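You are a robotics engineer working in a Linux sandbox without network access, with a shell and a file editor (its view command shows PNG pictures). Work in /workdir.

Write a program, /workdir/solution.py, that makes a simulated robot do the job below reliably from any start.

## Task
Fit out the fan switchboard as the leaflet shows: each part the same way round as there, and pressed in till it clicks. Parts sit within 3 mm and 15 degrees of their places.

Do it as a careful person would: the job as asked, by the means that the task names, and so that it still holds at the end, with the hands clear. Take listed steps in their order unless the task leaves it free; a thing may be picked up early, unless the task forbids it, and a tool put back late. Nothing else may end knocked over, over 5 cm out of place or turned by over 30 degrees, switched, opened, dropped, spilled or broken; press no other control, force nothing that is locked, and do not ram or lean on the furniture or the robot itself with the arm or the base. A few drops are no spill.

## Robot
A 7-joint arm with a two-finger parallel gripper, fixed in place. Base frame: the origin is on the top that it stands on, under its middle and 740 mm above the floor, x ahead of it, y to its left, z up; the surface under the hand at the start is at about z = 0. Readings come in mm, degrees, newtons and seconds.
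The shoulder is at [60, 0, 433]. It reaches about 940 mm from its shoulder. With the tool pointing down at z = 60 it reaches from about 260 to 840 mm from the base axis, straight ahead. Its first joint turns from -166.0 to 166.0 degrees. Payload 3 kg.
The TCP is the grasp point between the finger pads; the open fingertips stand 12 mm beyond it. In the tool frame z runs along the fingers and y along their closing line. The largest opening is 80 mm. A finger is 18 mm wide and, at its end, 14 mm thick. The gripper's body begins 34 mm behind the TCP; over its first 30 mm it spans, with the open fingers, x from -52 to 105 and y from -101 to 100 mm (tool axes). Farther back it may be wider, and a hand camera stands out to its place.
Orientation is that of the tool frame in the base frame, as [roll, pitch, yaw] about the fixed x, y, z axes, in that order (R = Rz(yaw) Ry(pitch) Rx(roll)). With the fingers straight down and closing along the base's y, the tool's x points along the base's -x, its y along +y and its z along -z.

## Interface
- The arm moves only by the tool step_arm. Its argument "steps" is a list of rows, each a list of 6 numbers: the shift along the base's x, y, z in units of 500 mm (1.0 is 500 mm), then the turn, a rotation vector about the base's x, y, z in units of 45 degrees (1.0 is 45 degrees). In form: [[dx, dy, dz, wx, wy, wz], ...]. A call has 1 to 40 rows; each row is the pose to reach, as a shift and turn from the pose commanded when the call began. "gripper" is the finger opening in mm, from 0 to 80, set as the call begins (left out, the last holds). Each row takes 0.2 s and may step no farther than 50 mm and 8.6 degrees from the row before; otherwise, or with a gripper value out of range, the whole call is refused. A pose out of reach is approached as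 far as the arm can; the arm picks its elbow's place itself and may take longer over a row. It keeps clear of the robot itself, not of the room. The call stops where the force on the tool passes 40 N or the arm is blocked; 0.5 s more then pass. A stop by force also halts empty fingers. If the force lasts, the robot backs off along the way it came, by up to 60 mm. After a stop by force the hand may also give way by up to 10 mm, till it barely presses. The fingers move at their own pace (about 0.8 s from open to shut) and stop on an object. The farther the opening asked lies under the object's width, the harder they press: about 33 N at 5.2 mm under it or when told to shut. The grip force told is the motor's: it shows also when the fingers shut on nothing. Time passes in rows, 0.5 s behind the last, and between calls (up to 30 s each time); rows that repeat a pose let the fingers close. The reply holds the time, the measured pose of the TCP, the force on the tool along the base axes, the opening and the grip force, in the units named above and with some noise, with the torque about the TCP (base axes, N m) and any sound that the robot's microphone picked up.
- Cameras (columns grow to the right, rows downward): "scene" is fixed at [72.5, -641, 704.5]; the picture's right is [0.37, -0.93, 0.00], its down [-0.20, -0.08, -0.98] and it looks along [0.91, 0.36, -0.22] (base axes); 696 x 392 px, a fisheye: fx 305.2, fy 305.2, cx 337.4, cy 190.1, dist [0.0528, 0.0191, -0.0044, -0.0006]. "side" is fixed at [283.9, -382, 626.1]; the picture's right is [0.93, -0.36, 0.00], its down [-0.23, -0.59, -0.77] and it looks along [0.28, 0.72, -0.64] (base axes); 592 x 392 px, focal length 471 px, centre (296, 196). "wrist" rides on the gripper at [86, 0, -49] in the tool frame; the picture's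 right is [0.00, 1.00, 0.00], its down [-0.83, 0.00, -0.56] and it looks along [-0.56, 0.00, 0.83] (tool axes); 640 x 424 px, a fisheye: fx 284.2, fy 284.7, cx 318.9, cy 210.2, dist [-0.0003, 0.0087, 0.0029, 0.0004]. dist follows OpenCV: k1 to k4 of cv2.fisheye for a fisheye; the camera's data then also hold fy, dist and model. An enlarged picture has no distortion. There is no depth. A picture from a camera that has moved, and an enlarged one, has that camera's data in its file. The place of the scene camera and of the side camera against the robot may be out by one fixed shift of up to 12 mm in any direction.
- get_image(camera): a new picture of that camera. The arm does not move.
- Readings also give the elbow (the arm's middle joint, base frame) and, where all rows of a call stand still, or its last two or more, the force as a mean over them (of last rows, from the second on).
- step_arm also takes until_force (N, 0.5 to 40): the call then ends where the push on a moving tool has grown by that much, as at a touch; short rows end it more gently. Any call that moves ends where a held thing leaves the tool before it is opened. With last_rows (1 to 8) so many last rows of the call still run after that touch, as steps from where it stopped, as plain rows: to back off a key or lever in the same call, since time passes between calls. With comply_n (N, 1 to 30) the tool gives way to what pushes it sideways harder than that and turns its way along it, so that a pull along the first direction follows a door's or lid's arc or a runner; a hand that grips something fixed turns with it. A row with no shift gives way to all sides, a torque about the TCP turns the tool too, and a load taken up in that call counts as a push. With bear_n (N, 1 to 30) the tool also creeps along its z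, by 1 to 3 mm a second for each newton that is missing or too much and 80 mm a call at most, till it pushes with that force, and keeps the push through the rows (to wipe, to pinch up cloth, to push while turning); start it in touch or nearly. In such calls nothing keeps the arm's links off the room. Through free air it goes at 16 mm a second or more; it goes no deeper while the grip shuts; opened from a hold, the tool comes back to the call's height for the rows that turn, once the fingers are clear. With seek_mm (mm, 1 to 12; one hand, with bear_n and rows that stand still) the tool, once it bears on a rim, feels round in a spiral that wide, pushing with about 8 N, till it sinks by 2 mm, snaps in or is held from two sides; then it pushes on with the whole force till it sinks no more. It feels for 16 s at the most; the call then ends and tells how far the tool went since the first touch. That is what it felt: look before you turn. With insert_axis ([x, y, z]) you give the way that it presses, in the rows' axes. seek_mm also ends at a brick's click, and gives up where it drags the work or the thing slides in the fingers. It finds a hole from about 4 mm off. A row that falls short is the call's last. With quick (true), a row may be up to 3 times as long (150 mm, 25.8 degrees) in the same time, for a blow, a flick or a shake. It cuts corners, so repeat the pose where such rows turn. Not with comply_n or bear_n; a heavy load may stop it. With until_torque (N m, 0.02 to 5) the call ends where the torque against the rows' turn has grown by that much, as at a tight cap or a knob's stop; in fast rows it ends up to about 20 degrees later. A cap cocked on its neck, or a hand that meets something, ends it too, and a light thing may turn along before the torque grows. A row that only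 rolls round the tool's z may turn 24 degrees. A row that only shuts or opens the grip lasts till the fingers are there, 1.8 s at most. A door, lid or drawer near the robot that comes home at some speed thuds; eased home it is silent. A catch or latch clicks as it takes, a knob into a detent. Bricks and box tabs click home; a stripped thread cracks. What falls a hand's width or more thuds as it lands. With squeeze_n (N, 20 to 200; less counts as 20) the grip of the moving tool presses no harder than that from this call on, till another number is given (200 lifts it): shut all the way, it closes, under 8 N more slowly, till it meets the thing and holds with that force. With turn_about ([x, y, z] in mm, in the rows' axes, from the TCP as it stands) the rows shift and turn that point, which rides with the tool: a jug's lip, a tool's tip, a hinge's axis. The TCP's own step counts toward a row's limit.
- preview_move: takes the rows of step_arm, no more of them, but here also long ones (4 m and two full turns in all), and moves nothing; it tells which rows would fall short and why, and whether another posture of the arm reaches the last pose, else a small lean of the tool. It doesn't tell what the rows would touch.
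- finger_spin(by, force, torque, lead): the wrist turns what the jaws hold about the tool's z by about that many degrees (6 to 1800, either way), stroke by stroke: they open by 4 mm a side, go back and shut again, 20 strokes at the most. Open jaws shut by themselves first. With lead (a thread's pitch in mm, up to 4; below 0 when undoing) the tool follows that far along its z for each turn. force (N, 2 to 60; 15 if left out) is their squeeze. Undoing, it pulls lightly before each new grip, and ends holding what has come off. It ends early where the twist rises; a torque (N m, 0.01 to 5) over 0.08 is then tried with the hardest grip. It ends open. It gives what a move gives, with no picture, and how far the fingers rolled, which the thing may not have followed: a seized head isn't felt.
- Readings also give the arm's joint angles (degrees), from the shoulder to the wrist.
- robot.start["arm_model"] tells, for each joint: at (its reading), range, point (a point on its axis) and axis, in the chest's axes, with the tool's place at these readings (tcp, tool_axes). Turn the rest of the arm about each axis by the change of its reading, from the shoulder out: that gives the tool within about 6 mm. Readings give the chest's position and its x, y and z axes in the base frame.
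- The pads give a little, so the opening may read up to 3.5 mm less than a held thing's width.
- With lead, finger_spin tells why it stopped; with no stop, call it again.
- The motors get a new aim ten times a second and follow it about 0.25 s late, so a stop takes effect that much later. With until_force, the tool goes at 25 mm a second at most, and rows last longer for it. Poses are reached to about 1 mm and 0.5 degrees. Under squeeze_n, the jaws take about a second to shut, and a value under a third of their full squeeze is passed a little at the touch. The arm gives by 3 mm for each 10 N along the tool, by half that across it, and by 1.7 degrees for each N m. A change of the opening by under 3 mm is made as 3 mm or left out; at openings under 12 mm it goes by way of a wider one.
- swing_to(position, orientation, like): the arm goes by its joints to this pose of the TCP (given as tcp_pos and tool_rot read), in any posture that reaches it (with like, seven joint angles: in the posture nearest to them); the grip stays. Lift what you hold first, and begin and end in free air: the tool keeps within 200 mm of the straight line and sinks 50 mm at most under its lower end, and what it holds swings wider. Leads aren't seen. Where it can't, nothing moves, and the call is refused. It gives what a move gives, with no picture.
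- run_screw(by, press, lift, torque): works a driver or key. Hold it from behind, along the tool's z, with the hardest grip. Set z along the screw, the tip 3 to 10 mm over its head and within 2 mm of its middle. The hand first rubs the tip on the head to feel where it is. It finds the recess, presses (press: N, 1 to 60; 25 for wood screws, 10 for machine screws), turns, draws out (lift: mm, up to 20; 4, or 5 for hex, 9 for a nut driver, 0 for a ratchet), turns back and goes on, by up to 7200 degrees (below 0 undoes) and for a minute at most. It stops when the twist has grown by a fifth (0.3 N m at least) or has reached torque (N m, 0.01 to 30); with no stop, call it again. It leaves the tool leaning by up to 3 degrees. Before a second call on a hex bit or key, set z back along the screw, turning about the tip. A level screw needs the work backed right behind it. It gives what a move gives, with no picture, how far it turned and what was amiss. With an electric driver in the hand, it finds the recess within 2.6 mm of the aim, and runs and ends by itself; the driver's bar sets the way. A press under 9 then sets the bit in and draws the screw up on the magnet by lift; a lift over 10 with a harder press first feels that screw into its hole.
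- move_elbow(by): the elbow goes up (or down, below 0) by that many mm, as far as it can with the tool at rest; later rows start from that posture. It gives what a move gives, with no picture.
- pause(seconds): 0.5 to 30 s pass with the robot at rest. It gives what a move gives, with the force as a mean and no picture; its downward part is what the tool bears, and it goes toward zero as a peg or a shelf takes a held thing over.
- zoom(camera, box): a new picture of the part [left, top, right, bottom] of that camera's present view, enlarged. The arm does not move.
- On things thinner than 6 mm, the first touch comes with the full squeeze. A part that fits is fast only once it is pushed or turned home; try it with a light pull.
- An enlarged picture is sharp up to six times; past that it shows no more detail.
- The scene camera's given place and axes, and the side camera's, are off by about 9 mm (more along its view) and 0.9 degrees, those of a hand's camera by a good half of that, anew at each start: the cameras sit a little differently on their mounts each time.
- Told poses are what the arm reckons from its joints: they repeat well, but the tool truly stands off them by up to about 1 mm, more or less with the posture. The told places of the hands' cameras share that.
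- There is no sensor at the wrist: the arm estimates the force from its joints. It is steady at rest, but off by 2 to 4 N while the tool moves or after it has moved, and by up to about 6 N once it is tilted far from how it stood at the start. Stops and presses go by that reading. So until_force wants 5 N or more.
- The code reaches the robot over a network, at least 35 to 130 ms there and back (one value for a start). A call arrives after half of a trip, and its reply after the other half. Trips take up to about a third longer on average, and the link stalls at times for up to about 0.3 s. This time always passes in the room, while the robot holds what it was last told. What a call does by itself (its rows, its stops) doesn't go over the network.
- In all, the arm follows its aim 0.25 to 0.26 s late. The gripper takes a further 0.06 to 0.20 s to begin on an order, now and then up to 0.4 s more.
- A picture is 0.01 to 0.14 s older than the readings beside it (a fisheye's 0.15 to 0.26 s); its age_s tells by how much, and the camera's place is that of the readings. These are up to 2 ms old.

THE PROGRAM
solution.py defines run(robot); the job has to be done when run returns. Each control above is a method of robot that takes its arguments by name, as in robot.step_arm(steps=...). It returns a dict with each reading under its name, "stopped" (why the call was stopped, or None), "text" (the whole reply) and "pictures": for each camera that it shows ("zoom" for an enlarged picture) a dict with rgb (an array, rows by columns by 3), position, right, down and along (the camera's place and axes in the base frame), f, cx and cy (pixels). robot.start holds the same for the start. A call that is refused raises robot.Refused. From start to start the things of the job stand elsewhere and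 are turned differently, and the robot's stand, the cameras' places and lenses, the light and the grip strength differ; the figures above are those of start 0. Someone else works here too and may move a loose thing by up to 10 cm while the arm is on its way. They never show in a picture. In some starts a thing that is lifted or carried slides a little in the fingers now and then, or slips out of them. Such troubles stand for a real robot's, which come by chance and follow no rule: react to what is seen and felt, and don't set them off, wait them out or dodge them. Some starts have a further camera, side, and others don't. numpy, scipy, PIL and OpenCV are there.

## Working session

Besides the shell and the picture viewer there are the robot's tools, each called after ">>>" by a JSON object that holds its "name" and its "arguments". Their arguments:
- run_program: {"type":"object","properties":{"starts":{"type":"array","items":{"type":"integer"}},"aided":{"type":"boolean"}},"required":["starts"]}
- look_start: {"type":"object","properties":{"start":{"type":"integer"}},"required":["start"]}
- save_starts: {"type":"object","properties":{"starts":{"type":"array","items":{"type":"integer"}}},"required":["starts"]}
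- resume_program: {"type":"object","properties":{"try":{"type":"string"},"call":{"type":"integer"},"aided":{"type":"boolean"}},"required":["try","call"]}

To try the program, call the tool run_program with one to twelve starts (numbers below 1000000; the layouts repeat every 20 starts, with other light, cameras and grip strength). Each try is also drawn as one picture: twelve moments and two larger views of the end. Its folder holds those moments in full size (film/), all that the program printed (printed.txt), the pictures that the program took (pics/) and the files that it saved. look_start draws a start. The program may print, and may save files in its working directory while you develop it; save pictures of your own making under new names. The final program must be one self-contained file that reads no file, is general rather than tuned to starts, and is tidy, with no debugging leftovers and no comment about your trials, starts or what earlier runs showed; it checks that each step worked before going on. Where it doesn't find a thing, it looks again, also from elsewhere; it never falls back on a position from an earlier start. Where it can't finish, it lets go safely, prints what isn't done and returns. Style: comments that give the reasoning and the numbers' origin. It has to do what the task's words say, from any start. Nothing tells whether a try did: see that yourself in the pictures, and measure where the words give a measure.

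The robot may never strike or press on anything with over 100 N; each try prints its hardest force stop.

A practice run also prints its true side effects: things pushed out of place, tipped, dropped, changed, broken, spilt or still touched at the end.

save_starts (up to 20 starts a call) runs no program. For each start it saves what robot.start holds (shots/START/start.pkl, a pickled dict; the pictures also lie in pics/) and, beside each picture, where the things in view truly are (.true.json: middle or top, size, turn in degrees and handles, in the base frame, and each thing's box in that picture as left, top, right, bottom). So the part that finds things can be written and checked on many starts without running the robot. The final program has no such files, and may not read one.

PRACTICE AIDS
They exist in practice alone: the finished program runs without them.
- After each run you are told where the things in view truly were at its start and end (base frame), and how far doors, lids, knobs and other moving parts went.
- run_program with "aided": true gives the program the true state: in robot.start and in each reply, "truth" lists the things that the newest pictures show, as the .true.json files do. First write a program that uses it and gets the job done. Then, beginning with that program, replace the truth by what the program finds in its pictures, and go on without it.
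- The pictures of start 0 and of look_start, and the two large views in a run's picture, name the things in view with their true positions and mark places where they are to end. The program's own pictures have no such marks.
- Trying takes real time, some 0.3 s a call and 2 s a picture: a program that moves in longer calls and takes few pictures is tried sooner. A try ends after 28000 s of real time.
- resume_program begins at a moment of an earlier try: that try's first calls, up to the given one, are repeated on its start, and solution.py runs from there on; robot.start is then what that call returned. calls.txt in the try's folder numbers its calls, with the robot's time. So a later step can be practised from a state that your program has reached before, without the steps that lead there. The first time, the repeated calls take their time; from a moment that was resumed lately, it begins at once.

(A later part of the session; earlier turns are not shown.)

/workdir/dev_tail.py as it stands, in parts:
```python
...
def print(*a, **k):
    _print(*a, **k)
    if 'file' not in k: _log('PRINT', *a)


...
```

>>> {"name": "run_program", "arguments": {"starts": [7005,7010,7031,7052,7073,7094,7115,7136,7157,7178,7199,7203]}}

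```text
start 7005: the program ran to its end; ended at 1256 s after 713 calls; force stops 0; side effects: none; picture: runs/049_start7005/film.png
truly, at the start (base frame, mm): white switch module middle [755.0, 381.0, 11.0], turned -102.0 degrees; white switch module middle [674.0, 145.0, 11.0], turned -154.0 degrees; white switch module middle [409.0, 346.0, 11.0], turned 93.0 degrees; white switch module middle [535.0, 5.0, 11.0], turned 123.0 degrees; red indicator module middle [490.0, 367.0, 11.0], turned 155.0 degrees; ivory fuse holder middle [627.0, 272.0, 11.0], turned 86.0 degrees; cream fan regulator middle [293.0, -41.0, 20.0], turned 53.0 degrees; grey dimmer module middle [233.0, 195.0, 11.0], turned 93.0 degrees; white socket module middle [185.0, 38.0, 15.0], turned -87.0 degrees; green fuse carrier middle [382.0, 263.0, 8.0], turned -35.0 degrees; blue regulator knob middle [281.0, 88.0, 8.0], turned 5.0 degrees; black dimmer knob middle [219.0, -86.0, 8.0], turned 83.0 degrees; leaflet middle [694.0, -58.0, 133.0], turned -135.0 degrees; fan switchboard middle [483.0, 153.0, 23.0], turned -135.0 degrees
truly, at the end (base frame, mm): white switch module middle [498.0, 117.0, 42.0], turned -134.0 degrees; white switch module middle [519.0, 139.0, 42.0], turned -134.0 degrees; white switch module middle [540.0, 160.0, 42.0], turned -135.0 degrees; white switch module middle [561.0, 181.0, 42.0], turned -135.0 degrees; red indicator module middle [477.0, 96.0, 41.0], turned 46.0 degrees; ivory fuse holder middle [456.0, 74.0, 39.0], turned -135.0 degrees; cream fan regulator middle [501.0, 223.0, 44.0], turned -134.0 degrees; grey dimmer module middle [457.0, 178.0, 44.0], turned 45.0 degrees; white socket module middle [413.0, 134.0, 39.0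], turned -135.0 degrees; green fuse carrier middle [455.0, 74.0, 57.0], turned 45.0 degrees; blue regulator knob middle [501.0, 223.0, 63.0], turned -136.0 degrees; black dimmer knob middle [457.0, 178.0, 63.0], turned 38.0 degrees; fan switchboard middle [482.0, 153.0, 23.0], turned -135.0 degrees; leaflet middle [694.0, -58.0, 133.0], turned -135.0 degrees
Step 2: the part in view is the grey dimmer.
All parts are fitted.

start 7010: the program ran to its end; ended at 1376 s after 808 calls; force stops 0; side effects: none; picture: runs/049_start7010/film.png
truly, at the start (base frame, mm): white switch module middle [577.0, 179.0, 11.0], turned 21.0 degrees; white switch module middle [318.0, 87.0, 11.0], turned 106.0 degrees; white switch module middle [597.0, 384.0, 11.0], turned 103.0 degrees; white switch module middle [786.0, 316.0, 11.0], turned 170.0 degrees; red indicator module middle [408.0, 241.0, 11.0], turned 79.0 degrees; ivory fuse holder middle [342.0, 281.0, 11.0], turned 154.0 degrees; cream fan regulator middle [255.0, 133.0, 20.0], turned -123.0 degrees; grey dimmer module middle [310.0, -96.0, 11.0], turned -146.0 degrees; white socket module middle [549.0, -61.0, 15.0], turned -62.0 degrees; green fuse carrier middle [634.0, 81.0, 8.0], turned 159.0 degrees; blue regulator knob middle [261.0, -281.0, 8.0], turned 34.0 degrees; black dimmer knob middle [342.0, -179.0, 8.0], turned -3.0 degrees
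truly, at the end (base frame, mm): white switch module middle [505.0, 54.0, 42.0], turned -135.0 degrees; white switch module middle [526.0, 76.0, 42.0], turned -135.0 degrees; white switch module middle [484.0, 33.0, 42.0], turned -135.0 degrees; white switch module middle [462.0, 12.0, 42.0], turned -135.0 degrees; red indicator module middle [441.0, -9.0, 41.0], turned -135.0 degrees; ivory fuse holder middle [420.0, -31.0, 39.0], turned -135.0 degrees; cream fan regulator middle [467.0, 118.0, 44.0], turned -135.0 degrees; grey dimmer module middle [422.0, 73.0, 44.0], turned 45.0 degrees; white socket module middle [377.0, 29.0, 39.0], turned -135.0 degrees; green fuse carrier middle [420.0, -31.0, 57.0], turned -135.0 degrees; blue regulator knob middle [467.0, 118.0, 63.0], turned -134.0 degrees; black dimmer knob middle [422.0, 73.0, 63.0], turned -18.0 degrees; fan switchboard middle [447.0, 48.0, 23.0], turned -135.0 degrees; leaflet middle [650.0, -168.0, 133.0], turned -135.0 degrees
Step 1: the arm stopped in row 4: the held thing left the tool.
Step 3: the arm stopped in row 12: the held thing left the tool.
All parts are fitted.

start 7031: the program ran to its end; ended at 1257 s after 728 calls; force stops 0; side effects: none; picture: runs/049_start7031/film.png
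truly, at the start (base frame, mm): white switch module middle [619.0, 353.0, 11.0], turned -139.0 degrees; white switch module middle [370.0, 268.0, 11.0], turned 65.0 degrees; white switch module middle [759.0, 445.0, 11.0], turned -107.0 degrees; white switch module middle [430.0, 415.0, 11.0], turned 36.0 degrees; red indicator module middle [663.0, 238.0, 11.0], turned -139.0 degrees; ivory fuse holder middle [659.0, 449.0, 11.0], turned -114.0 degrees; cream fan regulator middle [394.0, -70.0, 20.0], turned -137.0 degrees; grey dimmer module middle [530.0, 30.0, 12.0], turned 121.0 degrees; white socket module middle [269.0, -156.0, 15.0], turned -169.0 degrees; green fuse carrier middle [741.0, 322.0, 8.0], turned -95.0 degrees; blue regulator knob middle [212.0, -16.0, 8.0], turned -118.0 degrees; black dimmer knob middle [401.0, 10.0, 8.0], turned -24.0 degrees; fan switchboard middle [483.0, 153.0, 23.0], turned -135.0 degrees; leaflet middle [610.0, -104.0, 133.0], turned -136.0 degrees
truly, at the end (base frame, mm): white switch module middle [519.0, 137.0, 42.0], turned -135.0 degrees; white switch module middle [561.0, 180.0, 42.0], turned -135.0 degrees; white switch module middle [497.0, 116.0, 42.0], turned -135.0 degrees; white switch module middle [540.0, 159.0, 42.0], turned -134.0 degrees; red indicator module middle [476.0, 95.0, 41.0], turned 45.0 degrees; ivory fuse holder middle [455.0, 74.0, 39.0], turned -135.0 degrees; cream fan regulator middle [502.0, 222.0, 44.0], turned -135.0 degrees; grey dimmer module middle [457.0, 178.0, 44.0], turned -134.0 degrees; white socket module middle [413.0, 133.0, 39.0], turned -135.0 degrees; green fuse carrier middle [455.0, 74.0, 57.0], turned -135.0 degrees; blue regulator knob middle [502.0, 222.0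, 63.0], turned -136.0 degrees; black dimmer knob middle [457.0, 178.0, 63.0], turned -41.0 degrees; fan switchboard middle [483.0, 152.0, 23.0], turned -135.0 degrees; leaflet middle [610.0, -104.0, 133.0], turned -136.0 degrees
Step 9: the grey dimmer is not where it was.
All parts are fitted.

start 7052: the program ran to its end; ended at 1263 s after 693 calls; force stops 0; side effects: none; picture: runs/049_start7052/film.png
truly, at the start (base frame, mm): white switch module middle [790.0, -257.0, 11.0], turned 145.0 degrees; white switch module middle [497.0, -75.0, 11.0], turned 100.0 degrees; white switch module middle [279.0, -368.0, 11.0], turned -138.0 degrees; white switch module middle [666.0, -134.0, 11.0], turned -178.0 degrees; red indicator module middle [659.0, -42.0, 11.0], turned 31.0 degrees; ivory fuse holder middle [684.0, -260.0, 11.0], turned -158.0 degrees; cream fan regulator middle [124.0, -408.0, 20.0], turned -146.0 degrees; grey dimmer module middle [129.0, -255.0, 11.0], turned -73.0 degrees; white socket module middle [238.0, -275.0, 15.0], turned 157.0 degrees; green fuse carrier middle [502.0, -379.0, 8.0], turned -99.0 degrees; blue regulator knob middle [394.0, -374.0, 8.0], turned -130.0 degrees; black dimmer knob middle [353.0, -80.0, 8.0], turned -8.0 degrees
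truly, at the end (base frame, mm): white switch module middle [434.0, -270.0, 42.0], turned -179.0 degrees; white switch module middle [494.0, -269.0, 42.0], turned -180.0 degrees; white switch module middle [524.0, -269.0, 42.0], turned -180.0 degrees; white switch module middle [464.0, -270.0, 42.0], turned -180.0 degrees; red indicator module middle [404.0, -270.0, 41.0], turned 1.0 degrees; ivory fuse holder middle [374.0, -270.0, 39.0], turned 1.0 degrees; cream fan regulator middle [512.0, -197.0, 44.0], turned -180.0 degrees; grey dimmer module middle [449.0, -197.0, 44.0], turned 1.0 degrees; white socket module middle [386.0, -198.0, 39.0], turned -180.0 degrees; green fuse carrier middle [374.0, -270.0, 58.0], turned -179.0 degrees; blue regulator knob middle [512.0, -197.0, 63.0], turned -179.0 degrees; black dimmer knob middle [449.0, -197.0, 63.0], turned -97.0 degrees; fan switchboard middle [449.0, -234.0, 23.0], turned -180.0 degrees; leaflet middle [426.0, -522.0, 133.0], turned -178.0 degrees
Step 3: the fingers did not close on the white switch as planned.
All parts are fitted.

start 7073: the program ran to its end; ended at 1348 s after 800 calls; force stops 0; side effects: none; picture: runs/049_start7073/film.png
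truly, at the start (base frame, mm): white switch module middle [376.0, 313.0, 11.0], turned -173.0 degrees; white switch module middle [776.0, 221.0, 11.0], turned -175.0 degrees; white switch module middle [604.0, -1.0, 11.0], turned -157.0 degrees; white switch module middle [583.0, 268.0, 11.0], turned -40.0 degrees; red indicator module middle [713.0, 136.0, 11.0], turned 24.0 degrees; ivory fuse holder middle [844.0, 107.0, 11.0], turned -49.0 degrees; cream fan regulator middle [542.0, -82.0, 20.0], turned -146.0 degrees; grey dimmer module middle [380.0, -128.0, 11.0], turned 111.0 degrees; white socket module middle [669.0, 56.0, 15.0], turned -72.0 degrees; green fuse carrier middle [479.0, 262.0, 8.0], turned 93.0 degrees; blue regulator knob middle [223.0, -38.0, 8.0], turned 59.0 degrees; black dimmer knob middle [442.0, -149.0, 8.0], turned 139.0 degrees; fan switchboard middle [483.0, 83.0, 23.0], turned -135.0 degrees; leaflet middle [694.0, -129.0, 133.0], turned -135.0 degrees
truly, at the end (base frame, mm): white switch module middle [561.0, 111.0, 42.0], turned -134.0 degrees; white switch module middle [498.0, 47.0, 42.0], turned -134.0 degrees; white switch module middle [540.0, 89.0, 42.0], turned -134.0 degrees; white switch module middle [519.0, 68.0, 42.0], turned -134.0 degrees; red indicator module middle [477.0, 25.0, 41.0], turned 46.0 degrees; ivory fuse holder middle [456.0, 4.0, 39.0], turned 45.0 degrees; cream fan regulator middle [501.0, 153.0, 44.0], turned -134.0 degrees; grey dimmer module middle [457.0, 108.0, 44.0], turned 46.0 degrees; white socket module middle [413.0, 63.0, 39.0], turned -134.0 degrees; green fuse carrier middle [456.0, 4.0, 57.0], turned 46.0 degrees; blue regulator knob middle [501.0, 153.0, 63.0], turned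 -136.0 degrees; black dimmer knob middle [457.0, 108.0, 63.0], turned -145.0 degrees; fan switchboard middle [483.0, 82.0, 23.0], turned -134.0 degrees; leaflet middle [694.0, -129.0, 133.0], turned -135.0 degrees
Step 2: the arm stopped in row 2: the held thing left the tool.
Step 4: the arm stopped in row 19: the held thing left the tool.
Step 5: the arm stopped in row 6: the held thing left the tool.
Step 7: the arm stopped in row 9: the held thing left the tool.
Step 8: the arm stopped in row 5: the held thing left the tool.
All parts are fitted.

start 7094: the program ran to its end; ended at 1112 s after 630 calls; force stops 0; side effects: none; picture: runs/049_start7094/film.png
truly, at the start (base frame, mm): white switch module middle [712.0, 280.0, 11.0], turned -66.0 degrees; white switch module middle [663.0, 124.0, 11.0], turned -96.0 degrees; white switch module middle [715.0, 182.0, 11.0], turned -10.0 degrees; white switch module middle [500.0, 237.0, 11.0], turned -26.0 degrees; red indicator module middle [617.0, 194.0, 11.0], turned -159.0 degrees; ivory fuse holder middle [564.0, 273.0, 11.0], turned 21.0 degrees; cream fan regulator middle [261.0, -32.0, 20.0], turned 159.0 degrees; grey dimmer module middle [363.0, 224.0, 11.0], turned 60.0 degrees; white socket module middle [527.0, -82.0, 15.0], turned 180.0 degrees; green fuse carrier middle [440.0, 204.0, 8.0], turned -94.0 degrees; blue regulator knob middle [441.0, -183.0, 8.0], turned 43.0 degrees; black dimmer knob middle [288.0, 135.0, 8.0], turned -177.0 degrees
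truly, at the end (base frame, mm): white switch module middle [462.0, 12.0, 42.0], turned -135.0 degrees; white switch module middle [504.0, 54.0, 42.0], turned -134.0 degrees; white switch module middle [483.0, 33.0, 42.0], turned -134.0 degrees; white switch module middle [525.0, 76.0, 42.0], turned -135.0 degrees; red indicator module middle [441.0, -10.0, 41.0], turned 45.0 degrees; ivory fuse holder middle [420.0, -31.0, 39.0], turned 45.0 degrees; cream fan regulator middle [466.0, 118.0, 44.0], turned -135.0 degrees; grey dimmer module middle [421.0, 73.0, 44.0], turned -134.0 degrees; white socket module middle [377.0, 28.0, 39.0], turned -135.0 degrees; green fuse carrier middle [420.0, -31.0, 57.0], turned 45.0 degrees; blue regulator knob middle [466.0, 118.0, 63.0], turned -135.0 degrees; black dimmer knob middle [421.0, 73.0, 63.0], turned 17.0 degrees; fan switchboard middle [447.0, 48.0, 23.0], turned -135.0 degrees; leaflet middle [646.0, -168.0, 133.0], turned -135.0 degrees
All parts are fitted.

start 7115: the program ran to its end; ended at 1222 s after 704 calls; force stops 0; side effects: none; picture: runs/049_start7115/film.png
truly, at the start (base frame, mm): white switch module middle [304.0, 141.0, 11.0], turned 157.0 degrees; white switch module middle [462.0, 340.0, 11.0], turned -32.0 degrees; white switch module middle [640.0, 99.0, 11.0], turned 1.0 degrees; white switch module middle [424.0, 195.0, 11.0], turned 144.0 degrees; red indicator module middle [776.0, 105.0, 11.0], turned 172.0 degrees; ivory fuse holder middle [738.0, 279.0, 11.0], turned 129.0 degrees; cream fan regulator middle [342.0, -187.0, 20.0], turned 75.0 degrees; grey dimmer module middle [246.0, -160.0, 11.0], turned 148.0 degrees; white socket module middle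 [488.0, -110.0, 15.0], turned 167.0 degrees; green fuse carrier middle [578.0, 171.0, 8.0], turned 68.0 degrees; blue regulator knob middle [187.0, 109.0, 8.0], turned 139.0 degrees; black dimmer knob middle [195.0, -201.0, 8.0], turned -162.0 degrees; leaflet middle [659.0, -164.0, 133.0], turned -135.0 degrees; red scrap tray middle [98.0, -260.0, 12.0], turned -135.0 degrees; fan switchboard middle [448.0, 47.0, 23.0], turned -135.0 degrees
truly, at the end (base frame, mm): white switch module middle [525.0, 75.0, 42.0], turned -135.0 degrees; white switch module middle [483.0, 32.0, 42.0], turned -134.0 degrees; white switch module middle [461.0, 11.0, 42.0], turned -134.0 degrees; white switch module middle [504.0, 54.0, 42.0], turned -135.0 degrees; red indicator module middle [440.0, -10.0, 41.0], turned 45.0 degrees; ivory fuse holder middle [419.0, -31.0, 39.0], turned 46.0 degrees; cream fan regulator middle [465.0, 117.0, 44.0], turned -135.0 degrees; grey dimmer module middle [421.0, 73.0, 44.0], turned -134.0 degrees; white socket module middle [376.0, 28.0, 39.0], turned -134.0 degrees; green fuse carrier middle [419.0, -31.0, 57.0], turned 46.0 degrees; blue regulator knob middle [465.0, 117.0, 63.0], turned -136.0 degrees; black dimmer knob middle [421.0, 73.0, 63.0], turned 94.0 degrees; fan switchboard middle [446.0, 47.0, 23.0], turned -135.0 degrees; leaflet middle [659.0, -164.0, 133.0], turned -135.0 degrees
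Step 10: the white socket is not where it was.
All parts are fitted.

start 7136: the program ran to its end; ended at 1252 s after 730 calls; force stops 0; side effects: none; picture: runs/049_start7136/film.png
truly, at the start (base frame, mm): white switch module middle [520.0, 374.0, 11.0], turned 11.0 degrees; white switch module middle [271.0, 214.0, 11.0], turned -117.0 degrees; white switch module middle [411.0, -64.0, 11.0], turned -85.0 degrees; white switch module middle [719.0, 319.0, 11.0], turned 138.0 degrees; red indicator module middle [781.0, 155.0, 11.0], turned 136.0 degrees; ivory fuse holder middle [606.0, 360.0, 11.0], turned 75.0 degrees; cream fan regulator middle [290.0, 5.0, 20.0], turned -88.0 degrees; grey dimmer module middle [301.0, -177.0, 11.0], turned 74.0 degrees; white socket module middle [231.0, 59.0, 15.0], turned -14.0 degrees; green fuse carrier middle [630.0, 86.0, 8.0], turned 107.0 degrees; blue regulator knob middle [257.0, -84.0, 8.0], turned -67.0 degrees; black dimmer knob middle [318.0, 175.0, 8.0], turned 7.0 degrees; leaflet middle [644.0, -93.0, 133.0], turned -136.0 degrees; fan switchboard middle [448.0, 118.0, 23.0], turned -135.0 degrees
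truly, at the end (base frame, mm): white switch module middle [483.0, 104.0, 42.0], turned -135.0 degrees; white switch module middle [505.0, 126.0, 42.0], turned -135.0 degrees; white switch module middle [526.0, 147.0, 42.0], turned -135.0 degrees; white switch module middle [462.0, 83.0, 42.0], turned -134.0 degrees; red indicator module middle [441.0, 62.0, 41.0], turned 45.0 degrees; ivory fuse holder middle [420.0, 41.0, 39.0], turned -135.0 degrees; cream fan regulator middle [467.0, 189.0, 44.0], turned -135.0 degrees; grey dimmer module middle [422.0, 145.0, 44.0], turned 45.0 degrees; white socket module middle [377.0, 100.0, 39.0], turned -135.0 degrees; green fuse carrier middle [420.0, 41.0, 57.0], turned 45.0 degrees; blue regulator knob middle [467.0, 189.0, 63.0], turned -135.0 degrees; black dimmer knob middle [422.0, 145.0, 63.0], turned -98.0 degrees; fan switchboard middle [447.0, 119.0, 23.0], turned -135.0 degrees; leaflet middle [644.0, -93.0, 133.0], turned -136.0 degrees
Step 1: the arm stopped in row 2: the held thing left the tool.
Step 1: the arm stopped in row 27: the held thing left the tool.
Step 7: the green fuse carrier is not in the fingers as planned.
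All parts are fitted.

start 7157: the program ran to its end; ended at 1444 s after 854 calls; force stops 0; side effects: none; picture: runs/049_start7157/film.png
truly, at the start (base frame, mm): white switch module middle [59.0, 533.0, 11.0], turned -124.0 degrees; white switch module middle [242.0, 697.0, 11.0], turned 137.0 degrees; white switch module middle [151.0, 627.0, 11.0], turned -82.0 degrees; white switch module middle [321.0, 668.0, 11.0], turned 114.0 degrees; red indicator module middle [328.0, 761.0, 11.0], turned 152.0 degrees; ivory fuse holder middle [85.0, 742.0, 11.0], turned -146.0 degrees; cream fan regulator middle [219.0, 240.0, 20.0], turned -93.0 degrees; grey dimmer module middle [296.0, 178.0, 11.0], turned 168.0 degrees; white socket module middle [55.0, 306.0, 15.0], turned -28.0 degrees; green fuse carrier middle [246.0, 775.0, 8.0], turned 93.0 degrees; blue regulator knob middle [440.0, 125.0, 8.0], turned 129.0 degrees; black dimmer knob middle [44.0, 382.0, 8.0], turned 61.0 degrees; fan switchboard middle [233.0, 450.0, 23.0], turned -90.0 degrees; leaflet middle [513.0, 425.0, 133.0], turned -85.0 degrees
truly, at the end (base frame, mm): white switch module middle [268.0, 524.0, 42.0], turned -90.0 degrees; white switch module middle [268.0, 434.0, 42.0], turned -89.0 degrees; white switch module middle [268.0, 494.0, 42.0], turned -90.0 degrees; white switch module middle [268.0, 464.0, 42.0], turned -90.0 degrees; red indicator module middle [268.0, 404.0, 41.0], turned -89.0 degrees; ivory fuse holder middle [268.0, 374.0, 39.0], turned -91.0 degrees; cream fan regulator middle [196.0, 512.0, 44.0], turned -90.0 degrees; grey dimmer module middle [196.0, 449.0, 44.0], turned 91.0 degrees; white socket module middle [196.0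, 386.0, 39.0], turned -90.0 degrees; green fuse carrier middle [268.0, 374.0, 57.0], turned 90.0 degrees; blue regulator knob middle [196.0, 512.0, 63.0], turned -90.0 degrees; black dimmer knob middle [196.0, 449.0, 63.0], turned -61.0 degrees; fan switchboard middle [232.0, 449.0, 23.0], turned -90.0 degrees; leaflet middle [513.0, 425.0, 133.0], turned -85.0 degrees
Step 7: the arm stopped in row 8: the held thing left the tool.
Step 7: the green fuse carrier has turned in the fingers.
Step 10: the arm stopped in row 4: the held thing left the tool.
All parts are fitted.

start 7178: the program ran to its end; ended at 1157 s after 681 calls; force stops 0; side effects: none; picture: runs/049_start7178/film.png
truly, at the start (base frame, mm): white switch module middle [429.0, -422.0, 11.0], turned -95.0 degrees; white switch module middle [412.0, -166.0, 11.0], turned 74.0 degrees; white switch module middle [577.0, -115.0, 11.0], turned 29.0 degrees; white switch module middle [659.0, -271.0, 11.0], turned -148.0 degrees; red indicator module middle [621.0, -480.0, 11.0], turned 179.0 degrees; ivory fuse holder middle [531.0, -366.0, 11.0], turned -97.0 degrees; cream fan regulator middle [175.0, -258.0, 20.0], turned -6.0 degrees; grey dimmer module middle [26.0, -216.0, 11.0], turned 48.0 degrees; white socket module middle [65.0, -464.0, 15.0], turned -127.0 degrees; green fuse carrier middle [547.0, -185.0, 8.0], turned -146.0 degrees; blue regulator knob middle [113.0, -330.0, 8.0], turned 132.0 degrees; black dimmer knob middle [221.0, -97.0, 8.0], turned -148.0 degrees; leaflet middle [337.0, -577.0, 133.0], turned -179.0 degrees; fan switchboard middle [350.0, -283.0, 23.0], turned 180.0 degrees
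truly, at the end (base frame, mm): white switch module middle [364.0, -319.0, 42.0], turned -180.0 degrees; white switch module middle [424.0, -318.0, 42.0], turned -180.0 degrees; white switch module middle [394.0, -318.0, 42.0], turned -179.0 degrees; white switch module middle [334.0, -319.0, 42.0], turned -180.0 degrees; red indicator module middle [304.0, -319.0, 41.0], turned -180.0 degrees; ivory fuse holder middle [274.0, -319.0, 39.0], turned -180.0 degrees; cream fan regulator middle [412.0, -246.0, 44.0], turned 180.0 degrees; grey dimmer module middle [349.0, -247.0, 44.0], turned 0.0 degrees; white socket module middle [286.0, -247.0, 39.0], turned -180.0 degrees; green fuse carrier middle [274.0, -318.0, 57.0], turned 1.0 degrees; blue regulator knob middle [412.0, -246.0, 63.0], turned 179.0 degrees; black dimmer knob middle [349.0, -247.0, 63.0], turned -87.0 degrees; fan switchboard middle [349.0, -282.0, 23.0], turned -180.0 degrees; leaflet middle [337.0, -577.0, 133.0], turned -179.0 degrees
All parts are fitted.

start 7199: the program ran to its end; ended at 1156 s after 690 calls; force stops 0; side effects: none; picture: runs/049_start7199/film.png
truly, at the start (base frame, mm): white switch module middle [673.0, 314.0, 11.0], turned 55.0 degrees; white switch module middle [639.0, 93.0, 11.0], turned 134.0 degrees; white switch module middle [532.0, 362.0, 11.0], turned -43.0 degrees; white switch module middle [689.0, 222.0, 11.0], turned -32.0 degrees; red indicator module middle [638.0, 399.0, 11.0], turned 89.0 degrees; ivory fuse holder middle [775.0, 275.0, 11.0], turned 105.0 degrees; cream fan regulator middle [336.0, -74.0, 20.0], turned -38.0 degrees; grey dimmer module middle [270.0, 135.0, 11.0], turned 87.0 degrees; white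 socket module middle [439.0, -81.0, 15.0], turned -125.0 degrees; green fuse carrier middle [726.0, 406.0, 8.0], turned -173.0 degrees; blue regulator knob middle [566.0, 33.0, 8.0], turned -40.0 degrees; black dimmer knob middle [491.0, -48.0, 8.0], turned 49.0 degrees; fan switchboard middle [448.0, 118.0, 23.0], turned -135.0 degrees
truly, at the end (base frame, mm): white switch module middle [462.0, 82.0, 42.0], turned -134.0 degrees; white switch module middle [525.0, 146.0, 42.0], turned -135.0 degrees; white switch module middle [504.0, 125.0, 42.0], turned -135.0 degrees; white switch module middle [483.0, 103.0, 42.0], turned -135.0 degrees; red indicator module middle [440.0, 61.0, 41.0], turned -135.0 degrees; ivory fuse holder middle [419.0, 40.0, 39.0], turned -134.0 degrees; cream fan regulator middle [466.0, 188.0, 44.0], turned -135.0 degrees; grey dimmer module middle [422.0, 143.0, 44.0], turned 45.0 degrees; white socket module middle [377.0, 99.0, 39.0], turned -135.0 degrees; green fuse carrier middle [420.0, 40.0, 57.0], turned 45.0 degrees; blue regulator knob middle [466.0, 188.0, 63.0], turned -139.0 degrees; black dimmer knob middle [422.0, 143.0, 63.0], turned 93.0 degrees; fan switchboard middle [447.0, 118.0, 23.0], turned -135.0 degrees; leaflet middle [638.0, -113.0, 133.0], turned -135.0 degrees
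Step 1: the arm stopped in row 12: the held thing left the tool.
Step 9: the arm stopped in row 15: the held thing left the tool.
Step 9: the arm stopped in row 4: the held thing left the tool.
All parts are fitted.

start 7203: the program ran to its end; ended at 1502 s after 907 calls; force stops 0; side effects: none; picture: runs/049_start7203/film.png
truly, at the start (base frame, mm): white switch module middle [363.0, 641.0, 11.0], turned 94.0 degrees; white switch module middle [50.0, 580.0, 11.0], turned -164.0 degrees; white switch module middle [375.0, 696.0, 11.0], turned -87.0 degrees; white switch module middle [238.0, 728.0, 11.0], turned 144.0 degrees; red indicator module middle [487.0, 710.0, 11.0], turned 26.0 degrees; ivory fuse holder middle [271.0, 611.0, 11.0], turned 31.0 degrees; cream fan regulator middle [410.0, 311.0, 20.0], turned -18.0 degrees; grey dimmer module middle [137.0, 391.0, 11.0], turned -24.0 degrees; white socket module middle [327.0, 269.0, 15.0], turned -120.0 degrees; green fuse carrier middle [158.0, 794.0, 8.0], turned 34.0 degrees; blue regulator knob middle [153.0, 257.0, 8.0], turned 77.0 degrees; black dimmer knob middle [176.0, 91.0, 8.0], turned -70.0 degrees; fan switchboard middle [283.0, 450.0, 23.0], turned -90.0 degrees; leaflet middle [567.0, 397.0, 133.0], turned -94.0 degrees
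truly, at the end (base frame, mm): white switch module middle [318.0, 495.0, 42.0], turned -90.0 degrees; white switch module middle [318.0, 525.0, 42.0], turned -89.0 degrees; white switch module middle [318.0, 435.0, 42.0], turned -90.0 degrees; white switch module middle [318.0, 465.0, 42.0], turned -90.0 degrees; red indicator module middle [318.0, 405.0, 41.0], turned 90.0 degrees; ivory fuse holder middle [318.0, 375.0, 39.0], turned 91.0 degrees; cream fan regulator middle [246.0, 512.0, 44.0], turned -90.0 degrees; grey dimmer module middle [246.0, 449.0, 44.0], turned -89.0 degrees; white socket module middle [246.0, 386.0, 39.0], turned -90.0 degrees; green fuse carrier middle [319.0, 375.0, 57.0], turned -90.0 degrees; blue regulator knob middle [246.0, 512.0, 63.0], turned -92.0 degrees; black dimmer knob middle [246.0, 449.0, 63.0], turned -42.0 degrees; fan switchboard middle [282.0, 449.0, 23.0], turned -90.0 degrees; leaflet middle [567.0, 397.0, 133.0], turned -94.0 degrees
Step 2: the part in view is the ivory fuse holder.
Step 11: the black dimmer knob is not where it was.
Step 12: the arm stopped in row 1: the held thing left the tool.
All parts are fitted.
```

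```bash
cd /workdir; md5sum solution.py m.py runs/049_start7203/solution.py; wc -l solution.py; sed -n 1,32p solution.py; echo ----; grep -n -i -E "open\(|pickle|truth|debug|trial|earlier run|imwrite|TODO|start [0-9]" solution.py; grep -n "print(" solution.py; python - <<'E'
import ast,re
s=open('solution.py').read(); t=ast.parse(s)
names=[n.name for n in ast.walk(t) if isinstance(n,(ast.FunctionDef,ast.ClassDef))]+[x.id for n in t.body if isinstance(n,ast.Assign) for tt in n.targets for x in ast.walk(tt) if isinstance(x,ast.Name)]
print('unused:',[n for n in names if len(re.findall(r'\b'+n+r'\b',s))<2 and not n.startswith('__')])
E
grep -l -E "left the tool|not in the fingers|turned in the fingers" runs/049_*/printed.txt | wc -l; cat runs/049_*/printed.txt | grep -c -E "left the tool"
```

```text
f6c4201bef8a550e63f3a8bfb17e4ed9  solution.py
f6c4201bef8a550e63f3a8bfb17e4ed9  m.py
f6c4201bef8a550e63f3a8bfb17e4ed9  runs/049_start7203/solution.py
2045 solution.py
"""Fit out the fan switchboard as its leaflet shows.

Only the wrist camera is used. The board is found first and serves to calibrate
that camera; then the bench is searched for the parts. A part that lies on its
side is stood up on a free spot, taken again from above, lined up with its seat
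in one picture that shows both, and pressed in till it clicks.

Lengths are in mm, angles in degrees, forces in N. A pose is a 4 x 4 matrix, in
the robot's base frame unless said otherwise.
"""
import contextlib
import itertools
from collections import Counter

import cv2
import numpy as np
from scipy import fft, ndimage
from scipy.spatial import ConvexHull
from scipy.spatial.transform import Rotation


class Setback(Exception):
    """A step did not work out; the caller looks again and tries anew."""


class Slip(Setback):
    """The part has slid in the fingers, or out of them."""


# ---------------------------------------------------------------- geometry

X, Y, Z = np.eye(3)
----
472:            trials = np.zeros((15 ** 3, 6))
474:            trials[:, loosest] = np.mgrid[-1:1:15j, -1:1:15j, -1:1:15j].reshape(3, -1).T * (spread * extent)[loosest]
475:            shifts = trials @ effect.T
481:            far = (change + trials) / np.maximum(spread, 1e-6)
482:            change = change + trials[np.argmax(scores - 0.02 * dot(far, far))]
761:    trials = np.array([board @ pose((x, y, 0), yaw * Z)
763:    on_paper = view.shades(apply(trials, paper))
765:    scores = pale.mean(1) - misfit(view.shades(apply(trials, table)), 'table').mean(1)
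768:    best = trials[scores > scores.max() - 0.03]
1327:        todo = odd & (x > -560) & (x < 480) & (y > -365) & (y < 360)
1329:        while todo.any():
1330:            thickness = ndimage.distance_transform_edt(np.pad(todo, 1))[1:-1, 1:-1] * MAP_CELL
1341:                todo &= view.sees(grid, [(solid, piece.pose) for solid in piece.kind.solids[:2]], 5)
1344:            todo &= norm((grid - seed)[..., :2]) > (6 if found else thickness.max() + 12)
2001:                        print(f'Step {step + 1}: no {kind.name} is to be seen.')
2009:                print(f'Step {step + 1}: {trouble}.')
2038:                print(f'Survey: {trouble}.')
2045:        print(f'Not fitted: {", ".join(left)}.' if left else 'All parts are fitted.')
unused: []
6
15
```

View /workdir/runs/049_start7005/film.png

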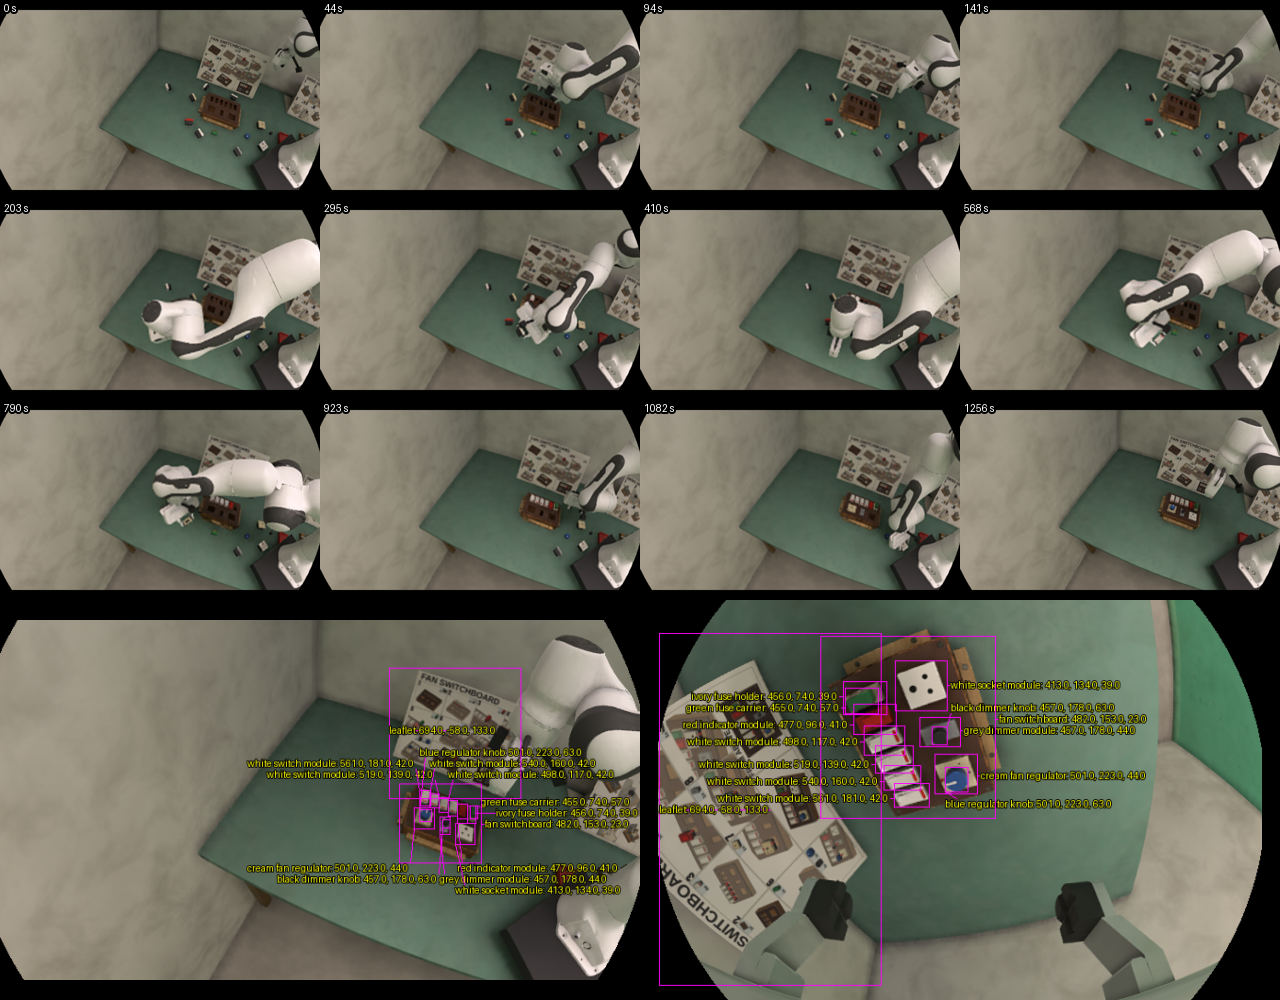

